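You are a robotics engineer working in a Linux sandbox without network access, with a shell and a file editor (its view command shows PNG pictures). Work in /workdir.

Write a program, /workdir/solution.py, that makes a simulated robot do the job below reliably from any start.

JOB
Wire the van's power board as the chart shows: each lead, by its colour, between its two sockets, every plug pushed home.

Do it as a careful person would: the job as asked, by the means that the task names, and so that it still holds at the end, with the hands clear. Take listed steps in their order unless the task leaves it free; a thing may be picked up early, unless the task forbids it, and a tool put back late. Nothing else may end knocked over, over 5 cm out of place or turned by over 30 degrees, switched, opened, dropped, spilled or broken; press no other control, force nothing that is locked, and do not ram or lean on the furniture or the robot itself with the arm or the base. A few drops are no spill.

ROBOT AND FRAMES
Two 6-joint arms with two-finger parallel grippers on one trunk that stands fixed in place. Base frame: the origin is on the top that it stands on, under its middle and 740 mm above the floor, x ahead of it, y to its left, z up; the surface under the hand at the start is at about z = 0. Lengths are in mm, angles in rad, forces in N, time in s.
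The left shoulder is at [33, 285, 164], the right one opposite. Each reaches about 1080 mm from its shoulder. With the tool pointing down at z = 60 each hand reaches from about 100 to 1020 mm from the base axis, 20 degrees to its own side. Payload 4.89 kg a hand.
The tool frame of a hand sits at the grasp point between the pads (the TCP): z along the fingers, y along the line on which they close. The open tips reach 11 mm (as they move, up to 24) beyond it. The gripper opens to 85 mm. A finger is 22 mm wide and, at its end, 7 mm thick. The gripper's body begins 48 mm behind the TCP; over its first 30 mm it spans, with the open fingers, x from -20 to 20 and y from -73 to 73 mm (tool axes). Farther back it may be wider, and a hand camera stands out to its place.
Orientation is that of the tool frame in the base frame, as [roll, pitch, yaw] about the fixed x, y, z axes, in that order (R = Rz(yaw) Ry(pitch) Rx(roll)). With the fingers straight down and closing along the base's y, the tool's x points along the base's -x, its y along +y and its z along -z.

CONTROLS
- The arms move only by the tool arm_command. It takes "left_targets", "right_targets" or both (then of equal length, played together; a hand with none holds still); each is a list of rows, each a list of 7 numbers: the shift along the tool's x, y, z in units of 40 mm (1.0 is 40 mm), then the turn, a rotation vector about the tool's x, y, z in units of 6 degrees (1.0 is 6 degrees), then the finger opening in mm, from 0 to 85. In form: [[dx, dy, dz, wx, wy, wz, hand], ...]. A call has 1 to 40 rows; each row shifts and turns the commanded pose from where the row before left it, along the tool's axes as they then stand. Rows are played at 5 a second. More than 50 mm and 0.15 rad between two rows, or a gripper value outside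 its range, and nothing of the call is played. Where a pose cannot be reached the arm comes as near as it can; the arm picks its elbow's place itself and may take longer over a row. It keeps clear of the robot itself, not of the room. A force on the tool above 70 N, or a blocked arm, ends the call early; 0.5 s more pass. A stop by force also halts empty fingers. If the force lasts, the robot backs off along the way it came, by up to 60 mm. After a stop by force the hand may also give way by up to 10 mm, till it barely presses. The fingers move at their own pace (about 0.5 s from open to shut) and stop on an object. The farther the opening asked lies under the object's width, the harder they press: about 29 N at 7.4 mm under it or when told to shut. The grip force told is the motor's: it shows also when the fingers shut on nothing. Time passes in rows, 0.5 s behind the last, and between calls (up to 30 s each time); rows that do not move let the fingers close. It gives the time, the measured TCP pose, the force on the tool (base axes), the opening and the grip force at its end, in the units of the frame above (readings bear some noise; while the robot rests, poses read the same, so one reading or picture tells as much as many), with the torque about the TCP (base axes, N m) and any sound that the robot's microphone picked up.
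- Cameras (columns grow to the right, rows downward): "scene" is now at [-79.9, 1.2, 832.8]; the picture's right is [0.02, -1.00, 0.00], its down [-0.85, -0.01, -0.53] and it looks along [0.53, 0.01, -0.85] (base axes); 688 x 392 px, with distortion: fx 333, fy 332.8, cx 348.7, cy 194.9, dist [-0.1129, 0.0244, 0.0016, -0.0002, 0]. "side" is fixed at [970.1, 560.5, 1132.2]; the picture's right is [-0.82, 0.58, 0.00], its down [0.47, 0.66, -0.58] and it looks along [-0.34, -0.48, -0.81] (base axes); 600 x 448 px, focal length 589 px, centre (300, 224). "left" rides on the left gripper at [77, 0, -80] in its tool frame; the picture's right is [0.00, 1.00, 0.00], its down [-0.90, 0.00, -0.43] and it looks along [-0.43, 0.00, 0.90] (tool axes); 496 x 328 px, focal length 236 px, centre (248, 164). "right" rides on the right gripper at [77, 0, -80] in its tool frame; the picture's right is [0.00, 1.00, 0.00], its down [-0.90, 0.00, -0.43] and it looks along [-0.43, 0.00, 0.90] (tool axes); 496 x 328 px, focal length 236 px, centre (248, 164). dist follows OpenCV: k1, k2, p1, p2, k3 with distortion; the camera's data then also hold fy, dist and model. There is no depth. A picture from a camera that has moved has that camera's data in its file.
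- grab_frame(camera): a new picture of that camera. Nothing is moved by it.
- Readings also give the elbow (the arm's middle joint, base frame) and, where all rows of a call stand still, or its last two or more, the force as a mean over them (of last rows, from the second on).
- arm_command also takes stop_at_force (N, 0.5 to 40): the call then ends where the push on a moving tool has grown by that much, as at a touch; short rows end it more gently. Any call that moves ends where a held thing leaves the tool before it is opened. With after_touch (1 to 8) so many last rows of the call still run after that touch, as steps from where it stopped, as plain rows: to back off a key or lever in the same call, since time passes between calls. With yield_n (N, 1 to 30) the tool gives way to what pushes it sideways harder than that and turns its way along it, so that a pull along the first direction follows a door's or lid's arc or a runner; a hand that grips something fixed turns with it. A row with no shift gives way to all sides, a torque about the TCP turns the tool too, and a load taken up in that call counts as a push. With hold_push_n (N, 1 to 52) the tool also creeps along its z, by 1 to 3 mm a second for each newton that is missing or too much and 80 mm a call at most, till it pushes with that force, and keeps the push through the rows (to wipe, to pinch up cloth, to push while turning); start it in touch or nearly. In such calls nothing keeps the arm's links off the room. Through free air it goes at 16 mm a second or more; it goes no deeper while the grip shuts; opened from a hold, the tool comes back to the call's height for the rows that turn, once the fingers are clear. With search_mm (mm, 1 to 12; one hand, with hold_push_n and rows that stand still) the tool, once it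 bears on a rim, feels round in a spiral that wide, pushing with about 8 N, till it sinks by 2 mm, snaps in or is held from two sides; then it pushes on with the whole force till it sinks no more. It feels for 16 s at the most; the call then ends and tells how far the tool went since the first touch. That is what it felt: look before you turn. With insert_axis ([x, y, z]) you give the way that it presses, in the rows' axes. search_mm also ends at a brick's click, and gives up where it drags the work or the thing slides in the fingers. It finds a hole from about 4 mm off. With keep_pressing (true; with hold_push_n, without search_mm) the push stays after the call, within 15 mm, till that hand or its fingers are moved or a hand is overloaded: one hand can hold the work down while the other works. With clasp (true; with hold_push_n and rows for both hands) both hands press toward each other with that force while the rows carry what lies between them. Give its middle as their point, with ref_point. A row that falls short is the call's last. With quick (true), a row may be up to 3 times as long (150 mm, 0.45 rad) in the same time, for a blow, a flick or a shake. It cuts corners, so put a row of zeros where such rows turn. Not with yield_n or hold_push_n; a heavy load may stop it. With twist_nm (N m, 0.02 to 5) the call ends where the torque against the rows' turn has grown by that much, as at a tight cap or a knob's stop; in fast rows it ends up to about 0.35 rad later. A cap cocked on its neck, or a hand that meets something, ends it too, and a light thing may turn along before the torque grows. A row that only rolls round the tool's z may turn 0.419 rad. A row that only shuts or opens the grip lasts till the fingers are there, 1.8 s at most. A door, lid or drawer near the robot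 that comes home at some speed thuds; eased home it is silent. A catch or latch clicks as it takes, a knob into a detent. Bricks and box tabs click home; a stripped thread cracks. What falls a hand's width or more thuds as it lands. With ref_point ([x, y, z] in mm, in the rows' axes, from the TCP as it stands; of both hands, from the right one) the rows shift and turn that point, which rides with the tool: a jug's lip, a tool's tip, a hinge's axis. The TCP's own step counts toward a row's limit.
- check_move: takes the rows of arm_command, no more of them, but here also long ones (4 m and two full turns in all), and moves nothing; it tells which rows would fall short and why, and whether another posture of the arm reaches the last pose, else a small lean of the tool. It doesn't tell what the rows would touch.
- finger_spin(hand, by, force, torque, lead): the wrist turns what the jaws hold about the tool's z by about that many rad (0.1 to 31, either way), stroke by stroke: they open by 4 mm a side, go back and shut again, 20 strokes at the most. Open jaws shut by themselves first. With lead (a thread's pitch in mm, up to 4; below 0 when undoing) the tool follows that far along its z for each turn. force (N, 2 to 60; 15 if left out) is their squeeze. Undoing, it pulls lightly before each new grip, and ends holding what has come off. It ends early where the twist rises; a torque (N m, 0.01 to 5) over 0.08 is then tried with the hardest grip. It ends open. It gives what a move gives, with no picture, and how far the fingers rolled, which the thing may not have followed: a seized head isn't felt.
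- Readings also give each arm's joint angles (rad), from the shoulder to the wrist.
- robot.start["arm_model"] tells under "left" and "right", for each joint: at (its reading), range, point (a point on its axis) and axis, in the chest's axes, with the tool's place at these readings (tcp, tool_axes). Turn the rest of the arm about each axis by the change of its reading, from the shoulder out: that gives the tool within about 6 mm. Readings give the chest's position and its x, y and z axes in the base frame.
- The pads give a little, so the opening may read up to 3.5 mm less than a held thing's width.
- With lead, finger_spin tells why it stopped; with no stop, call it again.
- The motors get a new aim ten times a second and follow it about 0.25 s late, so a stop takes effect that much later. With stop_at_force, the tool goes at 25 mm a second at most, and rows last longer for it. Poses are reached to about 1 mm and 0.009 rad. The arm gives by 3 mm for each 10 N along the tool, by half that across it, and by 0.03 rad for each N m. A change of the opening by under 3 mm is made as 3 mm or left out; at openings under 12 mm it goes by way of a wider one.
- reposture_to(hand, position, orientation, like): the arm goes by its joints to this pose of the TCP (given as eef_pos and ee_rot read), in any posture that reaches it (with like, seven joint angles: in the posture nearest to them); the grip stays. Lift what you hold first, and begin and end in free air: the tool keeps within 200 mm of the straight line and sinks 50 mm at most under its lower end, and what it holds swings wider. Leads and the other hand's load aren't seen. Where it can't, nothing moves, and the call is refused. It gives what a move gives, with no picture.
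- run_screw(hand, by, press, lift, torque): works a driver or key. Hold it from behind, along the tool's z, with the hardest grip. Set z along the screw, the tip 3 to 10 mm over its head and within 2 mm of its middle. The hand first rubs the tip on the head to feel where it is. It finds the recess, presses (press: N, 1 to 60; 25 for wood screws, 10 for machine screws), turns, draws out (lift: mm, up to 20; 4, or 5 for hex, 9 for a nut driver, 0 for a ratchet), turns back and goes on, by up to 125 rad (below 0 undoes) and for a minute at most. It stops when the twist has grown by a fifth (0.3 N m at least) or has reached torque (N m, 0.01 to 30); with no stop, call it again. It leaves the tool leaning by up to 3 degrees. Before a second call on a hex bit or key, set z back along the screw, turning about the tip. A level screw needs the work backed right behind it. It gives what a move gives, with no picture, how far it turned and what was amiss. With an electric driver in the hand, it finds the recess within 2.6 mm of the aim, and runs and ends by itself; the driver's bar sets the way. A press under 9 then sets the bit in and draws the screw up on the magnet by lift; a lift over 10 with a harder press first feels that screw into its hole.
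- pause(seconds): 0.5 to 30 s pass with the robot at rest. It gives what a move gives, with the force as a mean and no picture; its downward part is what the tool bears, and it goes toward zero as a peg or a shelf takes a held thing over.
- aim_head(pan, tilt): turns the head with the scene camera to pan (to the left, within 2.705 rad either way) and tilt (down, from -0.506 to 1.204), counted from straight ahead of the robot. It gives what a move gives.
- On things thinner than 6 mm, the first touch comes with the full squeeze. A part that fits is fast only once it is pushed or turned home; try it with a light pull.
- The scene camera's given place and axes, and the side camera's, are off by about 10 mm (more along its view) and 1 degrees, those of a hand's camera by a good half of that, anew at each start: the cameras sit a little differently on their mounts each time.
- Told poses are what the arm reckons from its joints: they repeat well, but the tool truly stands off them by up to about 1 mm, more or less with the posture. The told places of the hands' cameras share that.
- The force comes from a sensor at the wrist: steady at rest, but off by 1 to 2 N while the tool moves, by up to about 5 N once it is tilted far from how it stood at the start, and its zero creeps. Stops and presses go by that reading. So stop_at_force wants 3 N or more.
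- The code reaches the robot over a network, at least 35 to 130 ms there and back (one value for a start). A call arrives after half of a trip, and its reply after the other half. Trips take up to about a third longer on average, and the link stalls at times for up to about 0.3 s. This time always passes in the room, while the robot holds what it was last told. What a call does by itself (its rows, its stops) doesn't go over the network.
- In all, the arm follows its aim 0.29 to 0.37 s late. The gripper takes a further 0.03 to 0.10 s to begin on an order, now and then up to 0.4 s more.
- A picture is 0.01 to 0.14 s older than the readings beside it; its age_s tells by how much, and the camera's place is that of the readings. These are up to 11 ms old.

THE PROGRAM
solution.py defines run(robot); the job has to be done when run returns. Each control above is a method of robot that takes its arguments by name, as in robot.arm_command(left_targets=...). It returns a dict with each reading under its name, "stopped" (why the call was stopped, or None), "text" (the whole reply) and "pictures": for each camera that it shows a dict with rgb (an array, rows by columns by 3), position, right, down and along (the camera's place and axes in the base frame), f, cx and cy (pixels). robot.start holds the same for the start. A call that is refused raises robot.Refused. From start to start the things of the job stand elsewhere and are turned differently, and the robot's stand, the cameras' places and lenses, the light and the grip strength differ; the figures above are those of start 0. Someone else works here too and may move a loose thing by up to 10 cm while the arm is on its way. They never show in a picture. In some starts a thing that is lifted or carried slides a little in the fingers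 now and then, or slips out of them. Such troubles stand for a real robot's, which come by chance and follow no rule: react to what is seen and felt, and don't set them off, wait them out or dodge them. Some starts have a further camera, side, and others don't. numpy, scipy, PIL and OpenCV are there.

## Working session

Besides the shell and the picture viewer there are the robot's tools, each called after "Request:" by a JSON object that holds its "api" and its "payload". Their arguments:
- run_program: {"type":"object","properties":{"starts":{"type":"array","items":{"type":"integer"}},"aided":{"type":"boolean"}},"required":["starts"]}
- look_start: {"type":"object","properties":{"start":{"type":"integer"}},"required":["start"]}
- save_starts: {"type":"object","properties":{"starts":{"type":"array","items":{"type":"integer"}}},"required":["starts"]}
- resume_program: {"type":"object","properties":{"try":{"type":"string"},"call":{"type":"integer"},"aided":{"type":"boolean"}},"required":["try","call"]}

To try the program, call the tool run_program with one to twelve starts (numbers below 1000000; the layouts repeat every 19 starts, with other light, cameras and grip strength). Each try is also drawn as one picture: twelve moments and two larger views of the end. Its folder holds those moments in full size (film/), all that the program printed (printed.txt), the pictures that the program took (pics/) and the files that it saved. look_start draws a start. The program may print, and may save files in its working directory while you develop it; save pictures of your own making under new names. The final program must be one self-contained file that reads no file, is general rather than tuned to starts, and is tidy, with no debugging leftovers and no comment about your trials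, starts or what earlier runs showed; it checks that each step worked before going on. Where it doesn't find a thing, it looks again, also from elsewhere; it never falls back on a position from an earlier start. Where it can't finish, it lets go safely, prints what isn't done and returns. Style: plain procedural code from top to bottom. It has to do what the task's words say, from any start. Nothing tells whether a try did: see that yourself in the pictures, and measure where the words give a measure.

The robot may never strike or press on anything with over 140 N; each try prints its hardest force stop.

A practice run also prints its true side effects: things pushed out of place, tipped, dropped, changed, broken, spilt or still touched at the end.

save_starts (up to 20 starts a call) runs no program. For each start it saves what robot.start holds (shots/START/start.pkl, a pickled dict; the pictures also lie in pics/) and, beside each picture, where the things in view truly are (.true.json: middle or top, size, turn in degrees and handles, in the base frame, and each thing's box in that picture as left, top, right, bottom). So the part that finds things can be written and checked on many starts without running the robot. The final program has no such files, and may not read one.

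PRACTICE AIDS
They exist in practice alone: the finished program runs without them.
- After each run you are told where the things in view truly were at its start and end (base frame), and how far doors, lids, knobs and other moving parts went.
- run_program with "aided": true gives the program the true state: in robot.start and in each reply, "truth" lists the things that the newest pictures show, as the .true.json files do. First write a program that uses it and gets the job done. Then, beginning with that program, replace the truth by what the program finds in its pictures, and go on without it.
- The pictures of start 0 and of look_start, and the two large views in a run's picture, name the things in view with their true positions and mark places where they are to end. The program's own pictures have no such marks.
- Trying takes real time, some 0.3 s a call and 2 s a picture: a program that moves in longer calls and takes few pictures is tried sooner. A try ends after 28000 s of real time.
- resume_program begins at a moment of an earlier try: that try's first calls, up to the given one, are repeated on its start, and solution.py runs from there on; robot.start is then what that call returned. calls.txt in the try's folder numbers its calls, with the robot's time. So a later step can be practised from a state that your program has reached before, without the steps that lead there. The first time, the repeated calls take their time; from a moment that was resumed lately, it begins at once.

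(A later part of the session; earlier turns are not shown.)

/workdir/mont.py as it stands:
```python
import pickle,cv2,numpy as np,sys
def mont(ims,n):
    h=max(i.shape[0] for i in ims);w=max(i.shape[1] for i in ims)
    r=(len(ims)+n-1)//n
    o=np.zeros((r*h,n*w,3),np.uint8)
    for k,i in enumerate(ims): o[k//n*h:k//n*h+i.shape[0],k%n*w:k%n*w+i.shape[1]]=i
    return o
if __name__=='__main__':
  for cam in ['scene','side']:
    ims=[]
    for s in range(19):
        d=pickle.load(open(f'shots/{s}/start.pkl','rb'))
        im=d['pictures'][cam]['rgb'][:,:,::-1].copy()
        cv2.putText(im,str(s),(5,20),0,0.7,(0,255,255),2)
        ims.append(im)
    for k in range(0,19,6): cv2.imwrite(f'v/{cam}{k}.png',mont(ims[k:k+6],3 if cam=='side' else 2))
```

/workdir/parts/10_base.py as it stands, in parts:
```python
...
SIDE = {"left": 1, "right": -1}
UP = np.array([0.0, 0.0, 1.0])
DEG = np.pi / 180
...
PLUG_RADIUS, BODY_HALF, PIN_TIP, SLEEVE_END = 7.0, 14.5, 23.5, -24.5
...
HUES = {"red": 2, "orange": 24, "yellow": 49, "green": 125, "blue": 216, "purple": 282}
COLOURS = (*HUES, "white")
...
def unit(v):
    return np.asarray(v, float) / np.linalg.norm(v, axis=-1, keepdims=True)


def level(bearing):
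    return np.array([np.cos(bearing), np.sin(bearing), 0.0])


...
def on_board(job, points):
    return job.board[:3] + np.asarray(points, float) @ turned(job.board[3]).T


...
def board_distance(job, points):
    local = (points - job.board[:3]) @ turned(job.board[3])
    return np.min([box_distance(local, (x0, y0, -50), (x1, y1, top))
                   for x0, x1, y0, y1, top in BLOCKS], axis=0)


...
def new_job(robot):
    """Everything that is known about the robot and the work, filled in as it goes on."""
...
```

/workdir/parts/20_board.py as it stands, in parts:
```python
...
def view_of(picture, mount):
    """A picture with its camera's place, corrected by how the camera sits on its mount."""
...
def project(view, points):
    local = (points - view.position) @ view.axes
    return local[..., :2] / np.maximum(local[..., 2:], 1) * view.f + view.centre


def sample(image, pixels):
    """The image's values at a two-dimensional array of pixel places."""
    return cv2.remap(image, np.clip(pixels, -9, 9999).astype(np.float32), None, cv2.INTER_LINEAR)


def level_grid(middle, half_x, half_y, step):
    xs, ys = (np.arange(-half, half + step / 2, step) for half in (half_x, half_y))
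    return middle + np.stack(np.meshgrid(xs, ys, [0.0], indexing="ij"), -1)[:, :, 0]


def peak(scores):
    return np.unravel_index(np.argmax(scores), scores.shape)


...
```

View /workdir/v/a.png

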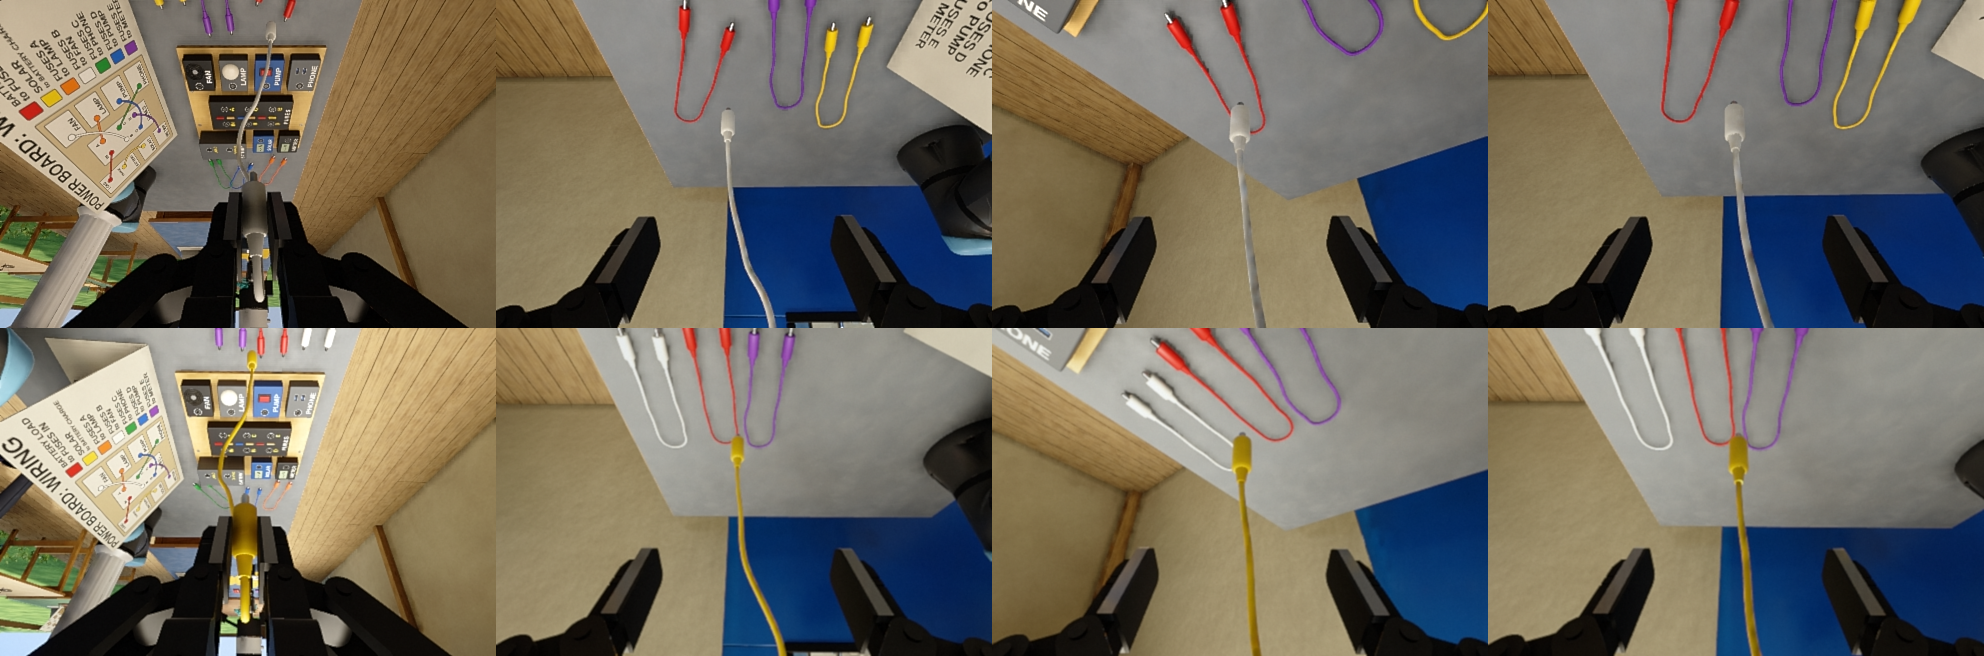

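```bash
cd /workdir
cat > parts/40_plugs.py <<'E'
# ---------------------------------------------------------------- finding plugs

def tint_map(rgb, colour):
    """How well each pixel, lit or in shade, agrees with a lead's colour: 0 to 1."""
    smooth = cv2.GaussianBlur(rgb.astype(np.float32), (0, 0), 0.6)
    hue, saturation, value = cv2.split(cv2.cvtColor(smooth, cv2.COLOR_RGB2HSV))
    if colour == "white":
        return np.clip((0.4 - saturation) / 0.15, 0, 1) * np.clip((value - 15) / 30, 0, 1)
    width, least = (10, 0.45) if colour in ("red", "orange", "yellow") else (25, 0.3)
    off = np.abs((hue - HUES[colour] + 180) % 360 - 180)
    return (np.clip(3 - 2.5 * off / width, 0, 1) * np.clip((saturation - least) / 0.2, 0, 1)
            * np.clip((value - 8) / 16, 0, 1))


def plug_outline(view, centres, axes, grow):
    """Pixels round the outlines of plugs, grown by so many pixels."""
    flank = [(along, PLUG_RADIUS, 0) for along in np.linspace(-12, 12, 7)]
    sleeve = [(-20, 3.7, 0), (-23, 3.1, 0), (-28, 1.8, 0)]
    front = [(BODY_HALF, 6.2, angle) for angle in (0.7, 1.05, 1.4)]
    back = [(-BODY_HALF, 6.2, -angle) for angle in (0.45, 0.65)]
    along, radius, angle = np.array(flank + sleeve + front + back).T
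    sight = centres - view.position
    grow = (grow * (sight @ view.axes[:, 2]) / view.f)[:, None]
    along = along + grow * np.sign(angle)
    radius = np.maximum(radius + grow * (angle == 0), 0)
    across = unit(np.cross(axes, sight))
    bulge = np.cross(across, axes) * -np.sign(np.sum(axes * sight, axis=1))[:, None]
    spine = (centres[:, None] + along[..., None] * axes[:, None]
             + (radius * np.sin(angle))[..., None] * bulge[:, None])
    half = (radius * np.cos(angle))[..., None] * across[:, None]
    return project(view, np.concatenate([spine + half, spine - half], axis=1))


def plug_layers(views, colour):
    """For each view an image of two colour channels, brightness and the lead's tint."""
    layers = []
    for view in views:
        red, green, blue = cv2.split(np.log(cv2.GaussianBlur(view.rgb + np.float32(25), (0, 0), 0.6)))
        layers.append(np.dstack([red - green, green - blue, (red + green + blue) / 3,
                                 tint_map(view.rgb, colour)]))
    return layers


def plug_scores(views, layers, centres, axes, reach):
    """For each view and plug: how much of its outline is an edge with the right colour inside."""
    scores = []
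    for view, layer in zip(views, layers):
        core, inner, outer = (sample(layer, plug_outline(view, centres, axes, grow))
                              for grow in (-reach - 1, -reach, reach))
        edge = np.linalg.norm((inner - outer)[..., :3], axis=2)
        uneven = np.linalg.norm(core[..., :2] - core[..., :2].mean(axis=1, keepdims=True), axis=2)
        right = core[..., 3] / (1 + uneven ** 2)
        scores.append(np.mean(right * edge / (edge + 0.2), axis=1))
    return np.array(scores)


def refine_plug(views, layers, centre, axis, freedom, spread=1.0):
    """Fit a plug's outline by a shrinking random search, within the span of the rows of freedom."""
    random = np.random.default_rng(0)
    for size in spread * np.geomspace(2.5, 0.25, 12):
        noise = random.normal(size=(2, 200, len(freedom))) @ freedom
        centres, axes = centre + size * noise[0], unit(axis + 0.06 * size * noise[1])
        scores = plug_scores(views, layers, centres, axes, np.clip(size, 0.9, 2.0))
        best = np.argsort(scores.sum(axis=0))[-12:]
        centre, axis = centres[best].mean(axis=0), unit(axes[best].mean(axis=0))
    scores = plug_scores(views, layers, centre[None], axis[None], 1.3)[:, 0]
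    return SimpleNamespace(centre=centre, axis=axis, scores=scores, score=scores.mean())


def search_plugs(views, colour, centres, axes, freedom, count):
    """Up to count plugs near the given centres and axes, the best first."""
    layers = plug_layers(views, colour)
    for view, layer in zip(views, layers):
        pixels = project(view, centres).T[::-1]
        centres = centres[ndimage.map_coordinates(cv2.blur(layer[..., 3], (5, 5)), pixels, order=1) > 0.5]
    if not len(centres):
        return []
    scores = np.hstack([
        [plug_scores(views, layers, part, np.tile(axis, (len(part), 1)), 2.0).sum(axis=0) for axis in axes]
        for part in np.array_split(centres, len(centres) // 2000 + 1)])
    plugs = []
    while len(plugs) < count and scores.max() > 0:
        which, where = peak(scores)
        plugs.append(refine_plug(views, layers, centres[where], axes[which], freedom))
        scores[:, np.linalg.norm(centres - centres[where], axis=1) < 13] = 0
    return sorted(plugs, key=lambda plug: -plug.score)


def bright_spots(view):
    """Pixels of things as narrow as a plug that are paler than what lies round them."""
    grey = cv2.GaussianBlur(view.rgb.min(axis=2).astype(np.float32), (0, 0), 0.8)
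    width = int(24 * view.f / view.position[2]) | 1
    round_about = cv2.morphologyEx(grey, cv2.MORPH_OPEN, np.ones((width, width)))
    return grey > 1.06 * round_about + 10


def lying_plugs(job, view, colour, middle, reach):
    """Plugs of a colour that lie flat on the table within reach of a place."""
    centres = level_grid(np.r_[middle[:2], PLUG_RADIUS], reach, reach, 2.5).reshape(-1, 3)
    centres = centres[board_distance(job, centres) > 5]
    if colour == "white":
        solid = ndimage.binary_erosion(bright_spots(view), iterations=2)
        centres = centres[ndimage.map_coordinates(solid, project(view, centres).T[::-1], order=0)]
    axes = [level(bearing) for bearing in np.arange(0, 360, 12) * DEG]
    return search_plugs([view], colour, centres, axes, np.eye(3)[:2], 4)


def hanging_plug(views, colour, middle, reach):
    """The plug of a colour that hangs within reach of a place, or None."""
    layer = level_grid(middle, reach, reach, 3.0).reshape(-1, 3)
    centres = np.vstack([layer + height * UP for height in np.arange(-reach / 2, reach, 3.0)])
    plugs = search_plugs(views, colour, centres, [-UP], np.eye(3), 3)
    return plugs


E
cat > load.py <<'E'
import glob,pickle,time,json,sys
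for f in sorted(glob.glob('/workdir/parts/*.py')): exec(open(f).read())
np.set_printoptions(suppress=True,precision=2,linewidth=200)
from mont import mont
def J(s): return new_job(SimpleNamespace(start=pickle.load(open(f'/workdir/shots/{s%19}/start.pkl','rb'))))
E
cat > t.py <<'E'
exec(open('load.py').read())
for s in [1,5,6,7,8,13,16,14,4]:
  S=pickle.load(open(f'runs/005_start{s}/shots.pkl','rb'));job=J(s);job.board,job.mount=pickle.load(open(f'runs/005_start{s}/cal.pkl','rb'))
  for x in [x for x in S if x['tag']=='leads'] or S[:1]:
    v=view_of(x['pic'],job.mount[x['cam']]);t0=time.time();out=''
    for col in COLOURS:
      P=lying_plugs(job,v,col,on_board(job,(0,SIDE[x['cam']]*300,0)),250)
      T=[np.array(t['centre']) for t in x['truth'] if t['name']==col+' plug']
      if P: out+=col[:3]+' '+' '.join(f"{p.score:.2f}"+(f"({min(np.linalg.norm(p.centre-t) for t in T):.1f})" if T else '') for p in P)+' | '
    print(s,out,round(time.time()-t0,1))
for s,col in [(8,'white'),(14,'yellow')]:
  S=pickle.load(open(f'runs/006_start{s}/shots.pkl','rb'));job=J(s);job.board,job.mount=pickle.load(open(f'runs/005_start{s}/cal.pkl','rb'))
  for idx in [(2,3),(3,11),(11,12),(2,11,12)]:
    t0=time.time();P=hanging_plug([view_of(S[i]['pic'],job.mount[S[i]['cam']]) for i in idx],col,on_board(job,(0,277,155)),45)
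    print(s,idx,[(p.centre,p.axis,p.scores) for p in P[:1]],[round(p.score,2) for p in P],round(time.time()-t0,1))
E
python3 t.py
```

```text
1 red 0.81(1.0) 0.81(0.8) 0.52(12.6) 0.48(15.8) | yel 0.77(0.1) 0.77(0.2) 0.49(13.8) 0.49(9.1) | pur 0.74 0.74 0.47 0.45 | whi 0.74(0.6) 0.74(1.0) 0.65(216.8) 0.62(349.7) |  1.1
5 ora 0.74(1.5) 0.73(2.0) 0.48(12.5) 0.46(12.0) | gre 0.80(0.6) 0.80(1.0) 0.51(12.8) 0.50(7.6) | blu 0.77 0.76 0.50 0.49 | whi 0.62(537.5) 0.60(668.6) 0.58(658.2) 0.54(751.3) |  1.1
6 ora 0.78(1.0) 0.77(1.1) 0.51(7.1) 0.48(11.2) | gre 0.80(0.6) 0.79(0.8) 0.49(13.6) 0.49(14.1) | blu 0.75 0.75 0.49 0.48 | pur 0.39 0.34 0.29 | whi 0.64(686.5) 0.62(751.6) 0.60(518.8) 0.55(715.9) |  1.2
7 red 0.81(0.6) 0.81(1.0) 0.52(9.2) 0.50(13.6) | yel 0.79(0.9) 0.78(0.6) 0.50(8.4) 0.48(13.4) | pur 0.77 0.76 0.49 0.47 | whi 0.74(1.1) 0.73(0.8) 0.66(370.4) 0.65(206.0) |  1.2
8 red 0.79(1.2) 0.79(1.4) 0.51(13.2) 0.50(8.4) | ora 0.16(720.5) 0.16(727.5) 0.14(676.9) 0.09(658.8) | yel 0.78(0.6) 0.77(0.2) 0.51(12.3) 0.50(8.1) | pur 0.74 0.73 0.47 0.45 | whi 0.71(0.4) 0.71(1.2) 0.60(396.9) 0.55(229.6) |  1.2
13 red 0.76(0.8) 0.76(0.4) 0.48(8.4) 0.48(8.1) | yel 0.76(0.2) 0.76(0.6) 0.51(7.2) 0.47(14.4) | pur 0.72 0.71 0.44 0.43 | whi 0.72(1.1) 0.72(1.0) 0.60(388.8) 0.56(229.7) |  1.0
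16 red 0.79(0.9) 0.78(1.6) 0.50(8.6) 0.48(12.9) | yel 0.77(1.4) 0.77(1.3) 0.49(7.5) 0.47(11.5) | pur 0.74 0.73 0.45 0.43 | whi 0.72(0.9) 0.71(1.6) 0.61(174.3) 0.59(303.8) |  1.0
14 red 0.65(0.8) 0.65(0.9) 0.47(8.4) 0.46(8.0) | yel 0.60(0.9) 0.46(12.4) 0.39(19.3) 0.38(1.9) | pur 0.55 0.52 0.40 0.36 | whi 0.57(2.0) 0.57(2.8) 0.49(28.1) 0.43(135.3) |  0.8
4 red 0.69(3.4) 0.69(2.7) 0.46(14.2) 0.45(14.0) | ora 0.21(386.3) 0.12(407.1) 0.12(390.5) | yel 0.66(5.3) 0.65(6.1) 0.65(6.1) 0.48(8.2) | pur 0.64 0.61 0.46 0.44 | whi 0.62(3.4) 0.62(3.1) 0.62(3.1) 0.56(163.0) |  0.9
8 (2, 3) [(array([506.25, 176.97, 153.42]), array([ 0.01,  0.01, -1.  ]), array([0.14, 0.53], dtype=float32))] [np.float32(0.34), np.float32(0.33), np.float32(0.3)] 0.4
8 (3, 11) [(array([506.11, 175.14, 155.24]), array([ 0.01,  0.04, -1.  ]), array([0.53, 0.42], dtype=float32))] [np.float32(0.47), np.float32(0.38), np.float32(0.38)] 0.5
8 (11, 12) [(array([505.87, 174.92, 155.56]), array([ 0.02,  0.05, -1.  ]), array([0.42, 0.43], dtype=float32))] [np.float32(0.43), np.float32(0.33), np.float32(0.26)] 0.5
8 (2, 11, 12) [(array([505.9, 174.9, 155.5]), array([ 0.02,  0.05, -1.  ]), array([0.13, 0.42, 0.43], dtype=float32))] [np.float32(0.33), np.float32(0.27), np.float32(0.25)] 0.5
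14 (2, 3) [(array([496.99, 267.25, 157.69]), array([ 0.01,  0.02, -1.  ]), array([0.58, 0.6 ], dtype=float32))] [np.float32(0.59), np.float32(0.54), np.float32(0.4)] 0.2
14 (3, 11) [(array([497.62, 271.56, 151.47]), array([ 0.06,  0.13, -0.99]), array([0.63, 0.69], dtype=float32))] [np.float32(0.66), np.float32(0.64), np.float32(0.54)] 0.2
14 (11, 12) [(array([497.21, 271.4 , 151.68]), array([ 0.04,  0.13, -0.99]), array([0.63, 0.69], dtype=float32))] [np.float32(0.66), np.float32(0.62), np.float32(0.42)] 0.2
14 (2, 11, 12) [(array([497.04, 270.8 , 152.84]), array([ 0.03,  0.1 , -0.99]), array([0.41, 0.64, 0.66], dtype=float32))] [np.float32(0.57), np.float32(0.55), np.float32(0.51)] 0.2
```

```bash
cd /workdir && ls && cat parts/10_base.py
```

```text
ba.py
ba0.pkl
dbg.py
easel.py
lib0.py
load.py
mont.py
parts
pics
runs
shots
show.py
solution.py
start0
t.py
t2.py
v
"""Wire the power board as its chart shows.

One hand lifts a lead by a plug, the other takes the plug that then hangs
free, and each pushes its plug into its socket.  Lengths in mm, angles in rad.
"""
import itertools
from types import SimpleNamespace

import cv2
import numpy as np
from scipy import ndimage
from scipy.optimize import least_squares, linear_sum_assignment
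from scipy.spatial.transform import Rotation

HANDS = ("left", "right")
OTHER = {"left": "right", "right": "left"}
SIDE = {"left": 1, "right": -1}
UP = np.array([0.0, 0.0, 1.0])
DEG = np.pi / 180

# The board, from the middle of its fuse box: sockets, and blocks as
# x from, x to, y from, y to, top.
SOCKETS = {
    "LOAD": (-114, -106, 66), "CHARGE": (-56, -106, 66),
    "SOLAR": (36, -97, 40), "METER": (116, -97, 40),
    "IN": (-60, -26, 42), "A": (-60, 26, 42), "B": (0, -26, 42),
    "C": (0, 26, 42), "D": (60, -26, 42), "E": (60, 26, 42),
    "FAN": (-112, 94, 40), "LAMP": (-36, 94, 40),
    "PUMP": (40, 94, 40), "PHONE": (116, 94, 40),
}
PLATE = (-152, 163, -166, 168, 12)
MODULES = [(-141, -8, -154, -80, 66), (13, 74, -154, -79, 40), (89, 150, -154, -79, 40),
           (-98, 110, -48, 48, 42), (-138, -77, 80, 156, 40), (-62, -1, 80, 156, 40),
           (14, 74, 80, 156, 40), (90, 150, 80, 156, 40)]
BLOCKS = [PLATE, *MODULES, (-58, -22, 112, 148, 58), (22, 50, 122, 144, 48)]
RING_RADII = (3.75, 8.25)

# A plug, along its axis from the middle of its body; the pin points forward.
PLUG_RADIUS, BODY_HALF, PIN_TIP, SLEEVE_END = 7.0, 14.5, 23.5, -24.5

# The chart's sheet, and the place and scale of the board's plan on it.
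CHART_WIDTH, CHART_HEIGHT, CHART_SLOPE = 420.0, 306.0, 60 * DEG
PLAN_MIDDLE, PLAN_SCALE = np.array([-70.75, 146.0, 0.0]), 0.762

HUES = {"red": 2, "orange": 24, "yellow": 49, "green": 125, "blue": 216, "purple": 282}
COLOURS = (*HUES, "white")

# A hand's pose is (x, y, z, yaw, tilt): the place of the shut finger tips, the
# bearing of the camera's side of the hand, and how far the fingers point that
# way from straight down.  The fingers always close along a level line.
TIPS = np.array([0.0, 0.0, 24.0])
LENS = np.array([77.0, 0.0, -80.0])
LENS_TILT = 25.4 * DEG
PICK_TILT = 60 * DEG
PLUG_TILT = PICK_TILT - 90 * DEG
HAND_BALLS = np.array([  # x, y, z in the tool frame, and radius
    (0, 0, -5, 16), (0, 30, -35, 18), (0, -30, -35, 18), (0, 45, -62, 22), (0, -45, -62, 22),
    (0, 0, -65, 24), (0, 0, -120, 42), (0, 0, -160, 44), (0, 0, -200, 44), (0, 0, -245, 50),
    (-44, 12, -97, 16), (-44, -12, -97, 16), (80, 10, -97, 20), (80, -10, -97, 20)], float)


class Trouble(Exception):
    """A step did not work."""


# ---------------------------------------------------------------- geometry

def unit(v):
    return np.asarray(v, float) / np.linalg.norm(v, axis=-1, keepdims=True)


def level(bearing):
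    return np.array([np.cos(bearing), np.sin(bearing), 0.0])


def bearing_of(v):
    return np.arctan2(v[1], v[0])


def wrap(angle):
    return (angle + np.pi) % (2 * np.pi) - np.pi


def turned(yaw):
    return Rotation.from_rotvec(yaw * UP).as_matrix()


def tool_axes(yaw, tilt):
    x = np.cos(tilt) * level(yaw) + np.sin(tilt) * UP
    z = np.sin(tilt) * level(yaw) - np.cos(tilt) * UP
    return np.column_stack([x, level(yaw - np.pi / 2), z])


def tool_frame(pose):
    axes = tool_axes(pose[3], pose[4])
    return pose[:3] - axes @ TIPS, axes


def pose_with(tool_point, place, yaw, tilt):
    """The pose that brings a point of the tool frame to a place."""
    return np.r_[place + tool_axes(yaw, tilt) @ (TIPS - tool_point), yaw, tilt]


def viewing_pose(target, distance, yaw, tilt):
    """The pose that shows a target in the part of the picture that the fingers leave free."""
    sight = tool_axes(yaw, tilt - LENS_TILT + 10 * DEG)[:, 2]
    return pose_with(LENS, target - distance * sight, yaw, tilt)


def shifted(pose, shift):
    return pose + np.r_[shift, 0, 0]


def on_board(job, points):
    return job.board[:3] + np.asarray(points, float) @ turned(job.board[3]).T


def chart_axes(chart):
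    """Right, up the slope and out of the sheet, for a chart at (x, y, yaw) of its foot."""
    slope = np.sin(CHART_SLOPE) * UP - np.cos(CHART_SLOPE) * level(chart[2])
    right = level(chart[2] + np.pi / 2)
    return np.column_stack([right, slope, np.cross(right, slope)])


# ---------------------------------------------------------------- reach and clearance

def arm_posture(job, hand, pose):
    """The six joint angles for a pose and balls that fill the arm, or None out of reach."""
    upper, fore, offset, wrist_link, tool_length = 425.0, 392.0, 134.0, 100.0, 242.0
    side, base = SIDE[hand], job.base[hand]
    tcp, axes = tool_frame(pose)
    wrist = tcp - tool_length * axes[:, 2]
    radius = np.hypot(*(wrist - base)[:2])
    if radius < 1.5 * offset:
        return None
    pan = bearing_of(wrist - base) + side * np.arcsin(offset / radius)
    ahead, inward = level(pan), level(pan - side * np.pi / 2)
    link = unit(side * np.cross(inward, axes[:, 2]))
    knuckle = wrist - wrist_link * link
    out, high = (knuckle - base) @ ahead, knuckle[2] - base[2]
    cosine = (out ** 2 + high ** 2 - upper ** 2 - fore ** 2) / (2 * upper * fore)
    if abs(cosine) > 0.97:
        return None
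    bend = np.arccos(cosine)
    lift = np.arctan2(out, high) - np.arctan2(fore * np.sin(bend), upper + fore * cosine)
    joints = np.array([-side * pan, lift, bend, lift + bend + np.arctan2(link[2], link @ ahead),
                       np.arccos(inward @ axes[:, 2]),
                       side * np.arctan2(-link @ axes[:, 1], -link @ axes[:, 0])])
    low, top = job.limits[hand].T
    if np.any(joints < low + 0.08) or np.any(joints > top - 0.08) or np.sin(joints[4]) < 0.3:
        return None
    elbow = base + upper * (np.sin(lift) * ahead + np.cos(lift) * UP)
    links = [(base + 138 * inward, elbow + 138 * inward, 22, 45),
             (elbow + 150 * inward, elbow, 4, 64),
             (elbow + 7 * inward, knuckle - 127 * inward, 12, 44),
             (knuckle - 140 * inward, knuckle, 4, 48), (knuckle - 20 * link, wrist, 4, 48)]
    balls = [np.c_[np.linspace(a, b, n), np.full(n, r)] for a, b, n, r in links]
    return joints, np.vstack(balls + [np.c_[tcp + HAND_BALLS[:, :3] @ axes.T, HAND_BALLS[:, 3]]])


def box_distance(points, low, high):
    return np.linalg.norm(points - np.clip(points, low, high), axis=-1)


def board_distance(job, points):
    local = (points - job.board[:3]) @ turned(job.board[3])
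    return np.min([box_distance(local, (x0, y0, -50), (x1, y1, top))
                   for x0, x1, y0, y1, top in BLOCKS], axis=0)


def clearance(job, poses):
    """The room to spare round the arms in these poses; below 0 they come too near something."""
    room, arms = [], []
    for hand, pose in poses.items():
        posture = arm_posture(job, hand, pose)
        if posture is None:
            return -1000.0
        centres, radii = posture[1][:, :3], posture[1][:, 3]
        arms.append((centres, radii))
        local = (centres - np.r_[job.chart[:2], 0]) @ chart_axes(job.chart)
        half = CHART_WIDTH / 2 + job.chart_doubt
        room.append(box_distance(local, (-half, 0, -4), (half, CHART_HEIGHT, 0)) - radii - 12)
        room.append(centres[:, 2] - radii)
        if job.board is not None:
            room.append(board_distance(job, centres) - radii)
        for name in job.plugged:
            foot = on_board(job, SOCKETS[name])
            room.append(box_distance(centres, foot, foot + 30 * UP) - radii - PLUG_RADIUS)
    if len(arms) == 2:
        (a, a_radii), (b, b_radii) = arms
        room.append(np.linalg.norm(a[:, None] - b, axis=2) - a_radii[:, None] - b_radii - 30)
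    return min(r.min() for r in room)


# ---------------------------------------------------------------- moving

def measured_frame(job, hand):
    return (np.array(job.reading[hand + "_eef_pos"], float),
            Rotation.from_euler("xyz", job.reading[hand + "_ee_rot"]).as_matrix())


def unwound(job, hand, pose):
    """The pose with its yaw counted so that the wrist never turns through its end stop."""
    posture = arm_posture(job, hand, pose)
    near = np.pi if posture is None else np.pi + SIDE[hand] * (posture[0][5] - posture[0][0])
    return np.r_[pose[:3], near + wrap(pose[3] - near), pose[4]]


def adopt_measured_pose(job, hand):
    tcp, axes = job.aim[hand] = measured_frame(job, hand)
    yaw = bearing_of(axes[:, 1]) + np.pi / 2
    tilt = np.arctan2(axes[:, 2] @ level(yaw), -axes[2, 2])
    job.pose[hand] = unwound(job, hand, np.r_[tcp + axes @ TIPS, yaw, tilt])


def steps_between(job, start, goals, step, eased=False):
    """Poses of both hands, about a step apart, on the straight way to the goals."""
    start = {h: unwound(job, h, start[h]) for h in HANDS}
    change = {h: unwound(job, h, goals.get(h, start[h])) - start[h] for h in HANDS}
    length = max(max(np.linalg.norm(c[:3]) / step, np.hypot(c[3], c[4]) / 0.13)
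                 for c in change.values())
    count = max(1, int(np.ceil(length * (1.5 if eased else 1))))
    shares = np.arange(1, count + 1) / count
    if eased:
        shares = shares ** 2 * (3 - 2 * shares)
    return [{h: start[h] + s * change[h] for h in HANDS} for s in shares]


def way_is_clear(job, stations):
    here = dict(job.pose)
    least = min(0.0, clearance(job, here) - 2)
    for goals in stations:
        steps = steps_between(job, here, goals, 25)
        if any(clearance(job, poses) < least for poses in reversed(steps)):
            return False
        here = steps[-1]
    return True


def play(job, steps, hands, **options):
    """Send poses to the arms as rows; give the reason if that was stopped."""
    for first in range(0, len(steps), 40):
        rows = {hand + "_targets": [] for hand in hands}
        for poses, hand in itertools.product(steps[first:first + 40], hands):
            (tcp, axes), aim = job.aim[hand], tool_frame(poses[hand])
            turn = Rotation.from_matrix(axes.T @ aim[1]).as_rotvec()
            row = np.r_[(aim[0] - tcp) @ axes / 40, turn / (6 * DEG), job.opening[hand]]
            rows[hand + "_targets"].append(row.tolist())
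            job.aim[hand], job.pose[hand] = aim, poses[hand]
        job.reading = job.robot.arm_command(**rows, **options)
        stopped = job.reading["stopped"]
        short = any(np.linalg.norm(measured_frame(job, h)[0] - job.aim[h][0]) > 15 for h in hands)
        if stopped or short:
            for hand in hands:
                adopt_measured_pose(job, hand)
            return stopped or "the arm fell short"
    return None


def move(job, *stations, step=40, eased=False, **options):
    """Move straight through stations, each a dict of poses by hand."""
    steps = [dict(job.pose)]
    for goals in stations:
        steps += steps_between(job, steps[-1], goals, step, eased)
    hands = [h for h in HANDS if any(h in goals for goals in stations)]
    return play(job, steps[1:], hands, **options)


def find_way(job, goals):
    """Stations of a clear way to the goals, straight or over the top, or None."""
    if clearance(job, goals) < 0 or clearance(job, {**job.pose, **goals}) < min(0, clearance(job, job.pose)):
        return None
    ways = [[goals]]
    for height in (160, 260):
        rise = {h: shifted(job.pose[h], max(0, height - job.pose[h][2]) * UP) for h in goals}
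        over = {h: shifted(p, max(0, height - p[2]) * UP) for h, p in goals.items()}
        upright = [{h: np.r_[p[:4], 0] for h, p in poses.items()} for poses in (rise, over)]
        aside = {h: rest_pose(job, h) for h in goals}
        ways += [[over, goals], [rise, over, goals], [rise, *upright, over, goals],
                 [rise, aside, over, goals]]
    return next((way for way in ways if way_is_clear(job, way)), None)


def travel(job, goals, **options):
    way = find_way(job, goals)
    if way is None:
        raise Trouble("no clear way for the arms")
    stopped = move(job, *way, **options)
    if stopped:
        raise Trouble(stopped)


def set_fingers(job, hand, opening):
    job.opening[hand] = opening
    play(job, [dict(job.pose)], [hand])
    return job.reading[hand + "_gripper_width"]


def rest_pose(job, hand):
    return np.r_[job.base[hand][:2] + (440, -SIDE[hand] * 40), 280, np.pi, 0]


def new_job(robot):
    """Everything that is known about the robot and the work, filled in as it goes on."""
    start = robot.start
    job = SimpleNamespace(
        robot=robot, reading=start, pose={}, aim={}, base={}, limits={},
        opening={h: 85.0 for h in HANDS}, mount={h: np.zeros(6) for h in HANDS},
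        board=None, chart=np.array([300.0, 0.0, 0.0]), chart_doubt=100.0, plugged={}, held={})
    for hand in HANDS:
        model = start["arm_model"][hand]
        job.base[hand] = np.add(model["point"][0], start["chest position"])
        job.limits[hand] = np.delete(np.array(model["range"]), 2, axis=0)
        adopt_measured_pose(job, hand)
    return job
```

```bash
cd /workdir && cat parts/20_board.py parts/30_chart.py
```

```text
# ---------------------------------------------------------------- pictures

def view_of(picture, mount):
    """A picture with its camera's place, corrected by how the camera sits on its mount."""
    axes = np.column_stack([picture["right"], picture["down"], picture["along"]])
    return SimpleNamespace(
        picture=picture, rgb=picture["rgb"], f=picture["f"],
        centre=np.array([picture["cx"], picture["cy"]]) - 0.5,
        position=picture["position"] + axes @ mount[:3],
        axes=axes @ Rotation.from_rotvec(mount[3:]).as_matrix())


def look(job, hand):
    return view_of(job.robot.grab_frame(camera=hand)["pictures"][hand], job.mount[hand])


def look_from(job, hand, poses):
    """A view from the first of the poses that the hand can get to, or None."""
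    for pose in poses:
        if find_way(job, {hand: pose}):
            travel(job, {hand: pose})
            return look(job, hand)
    return None


def project(view, points):
    local = (points - view.position) @ view.axes
    return local[..., :2] / np.maximum(local[..., 2:], 1) * view.f + view.centre


def sample(image, pixels):
    """The image's values at a two-dimensional array of pixel places."""
    return cv2.remap(image, np.clip(pixels, -9, 9999).astype(np.float32), None, cv2.INTER_LINEAR)


def level_grid(middle, half_x, half_y, step):
    xs, ys = (np.arange(-half, half + step / 2, step) for half in (half_x, half_y))
    return middle + np.stack(np.meshgrid(xs, ys, [0.0], indexing="ij"), -1)[:, :, 0]


def peak(scores):
    return np.unravel_index(np.argmax(scores), scores.shape)


# ---------------------------------------------------------------- the board

def ring_scores(view, middle, half_x, half_y, step):
    """How much each place of a level grid looks like a socket's two rings."""
    radius = np.linalg.norm(level_grid(0, 10, 10, step), axis=2)
    blur = max(0.7, 0.8 * np.linalg.norm(middle - view.position) / view.f)
    rings = sum(np.exp(-((radius - r) / blur) ** 2) for r in RING_RADII).astype(np.float32)
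    grid = level_grid(middle, half_x + 10, half_y + 10, step)
    flat = sample(view.rgb.min(axis=2).astype(np.float32), project(view, grid))
    rings -= rings.mean()
    variance = cv2.blur(flat ** 2, rings.shape) - cv2.blur(flat, rings.shape) ** 2
    scores = cv2.filter2D(flat, -1, rings / (rings.std() * rings.size)) / np.sqrt(variance + 30)
    rim = len(rings) // 2
    return scores[rim:-rim, rim:-rim]


def board_in(view):
    """The rough (x, y, z, yaw) of the board from the pattern of its sockets, or None."""
    low = np.array([s for s in SOCKETS.values() if s[2] < 50], float)
    middle = np.array([500.0, 0.0, low[:, 2].mean()])
    scores = cv2.dilate(ring_scores(view, middle, 400, 600, 1.0), np.ones((5, 5)))
    scores = cv2.GaussianBlur(np.maximum(scores, 0) ** 2, (0, 0), 1)[::2, ::2]
    places = level_grid(middle * (1, 1, 0), 400, 600, 2.0)
    best, board = 0.2, None
    for yaw in np.arange(-60, 60, 1.5) * DEG:
        shifts = np.rint((low @ turned(yaw).T)[:, :2] / 2).astype(int)
        total = sum(np.roll(scores, -shift, axis=(0, 1)) for shift in shifts) / len(low)
        if total.max() > best:
            best, board = total.max(), np.r_[places[peak(total)], yaw]
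    return board


def rings_in(job, view, reach):
    """The sockets that show within reach of where they should be, as (name, pixel)."""
    step, slack = 0.25, 12
    places = {name: on_board(job, socket) for name, socket in SOCKETS.items()}
    scores = {name: ring_scores(view, place, reach, reach, step) for name, place in places.items()}
    together = sum(np.maximum(s, 0) ** 3 for s in scores.values())
    row, column = peak(cv2.GaussianBlur(together, (0, 0), 4))
    window = np.s_[max(row - slack, 0):row + slack, max(column - slack, 0):column + slack]
    offsets = level_grid(0, reach, reach, step)[window]
    return [(name, project(view, places[name] + offsets[peak(s[window])]))
            for name, s in scores.items() if s[window].max() > 0.55]


def fit_board_and_mounts(job, pictures):
    """Fit the board's place and both cameras' mounts to the sockets in (hand, picture) pairs."""
    def misfit(values, seen):
        job.board, job.mount = values[:4], dict(zip(HANDS, values[4:].reshape(2, 6)))
        errors = [values[2:3] / 5, values[4:] / np.tile([25, 25, 25, 0.05, 0.05, 0.05], 2)]
        for (hand, picture), rings in zip(pictures, seen):
            if rings:
                places = on_board(job, [SOCKETS[name] for name, _ in rings])
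                pixels = project(view_of(picture, job.mount[hand]), places)
                errors.append((pixels - [pixel for _, pixel in rings]).ravel())
        return np.concatenate(errors)

    for reach in (30, 10, 4):
        seen = [rings_in(job, view_of(p, job.mount[hand]), reach) for hand, p in pictures]
        fit = least_squares(misfit, np.r_[job.board, job.mount["left"], job.mount["right"]],
                            args=(seen,), loss="soft_l1", f_scale=0.5, x_scale="jac")
        errors = misfit(fit.x, seen)
    good = [hand for (hand, _), rings in zip(pictures, seen) if len(rings) >= 6]
    return all(good.count(hand) >= 3 for hand in HANDS) and np.median(np.abs(errors)) < 0.4


# ---------------------------------------------------------------- the chart

def on_chart(chart, board_points):
    """Where the chart's plan shows points of the board."""
    x, y = board_points[..., 0], board_points[..., 1]
    on_sheet = PLAN_MIDDLE + PLAN_SCALE * np.stack([y, -x, 0 * x], -1)
    return np.r_[chart[:2], 0] + on_sheet @ chart_axes(chart).T


def chart_in(view):
    """The (x, y, yaw) of the chart's foot from the pale boxes of its plan, or None."""
    plan = level_grid(np.array([5.0, 0.0, 0.0]), 168, 178, 11.0).reshape(-1, 3)
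    inside = [box_distance(plan, (x0, y0, 0), (x1, y1, 0)) == 0
              for x0, x1, y0, y1, _ in [PLATE, *MODULES]]
    pale = (~inside[0] | np.any(inside[1:], axis=0)).astype(float)
    rgb = view.rgb.astype(np.float32)
    paleness = np.clip(rgb[..., 2] / (rgb[..., 0] + 30), 0.2, 0.9)
    chart = np.array([280.0, 0.0, 0.0])
    for spread, counts, blur in (((90, 250, 0.3), (16, 84, 13), 2.5),
                                 ((16, 10, 0.08), (17, 11, 17), 1.0)):
        image, best = cv2.GaussianBlur(paleness, (0, 0), blur), -1.0
        xs, ys, yaws = (np.linspace(c - s, c + s, n) for c, s, n in zip(chart, spread, counts))
        for x, yaw in itertools.product(xs, yaws):
            points = on_chart(np.array([x, 0, yaw]), plan) + ys[:, None, None] * level(np.pi / 2)
            values = sample(image, project(view, points))
            match = values @ (pale - pale.mean()) / (values.std(axis=1) + 1e-3)
            if match.max() > best:
                best, chart = match.max(), np.array([x, ys[match.argmax()], yaw])
    return chart if best > 0.45 * pale.std() * pale.size else None


def wiring_in(view, chart):
    """The two sockets of each colour from the dots on the chart's plan, or None."""
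    dots = np.array(list(SOCKETS.values()))[:, None] + level_grid(0, 3, 3, 3.0).reshape(-1, 3)
    boxes = np.vstack([level_grid(np.array([x0 + x1, y0 + y1, 0]) / 2, 24, 30, 6.0)
                       for x0, x1, y0, y1, _ in MODULES])
    paper = np.median(sample(view.rgb, project(view, on_chart(chart, boxes))), axis=(0, 1))
    inks = np.median(sample(view.rgb, project(view, on_chart(chart, dots))), axis=1) / paper
    hue, saturation, _ = cv2.cvtColor(inks[None].astype(np.float32), cv2.COLOR_RGB2HSV)[0].T
    wiring = {colour: [] for colour in COLOURS}
    for name, h, s in zip(SOCKETS, hue, saturation):
        nearest = min(HUES, key=lambda colour: abs(wrap((HUES[colour] - h) * DEG)))
        wiring[nearest if s > 0.25 else "white"].append(name)
    return wiring if all(len(names) == 2 for names in wiring.values()) else None


def find_board(job):
    for hand, y in itertools.product(HANDS, (20, 150)):
        travel(job, {h: rest_pose(job, h) for h in HANDS})
        target = np.array([490, SIDE[hand] * y, 40])
        view = look_from(job, hand, [viewing_pose(target, 380, np.pi, 15 * DEG)])
        job.board = board_in(view) if view else None
        if job.board is not None:
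            return [(hand, view.picture)]
    raise Trouble("the board was not found")


def read_chart(job):
    for distance, hand in itertools.product((400, 360), HANDS):
        travel(job, {OTHER[hand]: rest_pose(job, OTHER[hand])})
        target = np.array([210, job.chart[1], 130])
        view = look_from(job, hand, [viewing_pose(target, distance, np.pi + SIDE[hand] * turn * DEG,
                                                  55 * DEG) for turn in (15, 25, 35)])
        chart = chart_in(view) if view else None
        if chart is not None:
            job.chart, job.wiring = chart, wiring_in(view, chart)
            if job.wiring:
                job.chart_doubt = 0.0
                return
    raise Trouble("the chart could not be read")


def survey(job):
    """Find the board, calibrate both hand cameras on it and read the chart."""
    pictures = find_board(job)
    for distance in (270, 230, 300):
        for hand in HANDS:
            travel(job, {OTHER[hand]: rest_pose(job, OTHER[hand])})
            target = on_board(job, (0, 0, 40))
            for turn, tilts in ((90, (45, 35, 25)), (0, (5, -5)), (-90, (-15, -5))):
                view = look_from(job, hand, [
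                    viewing_pose(target, distance, np.pi + SIDE[hand] * turn * DEG, tilt * DEG)
                    for tilt in tilts])
                pictures += [(hand, view.picture)] if view else []
        if fit_board_and_mounts(job, pictures):
            return read_chart(job)
    raise Trouble("the sockets could not be measured")
```

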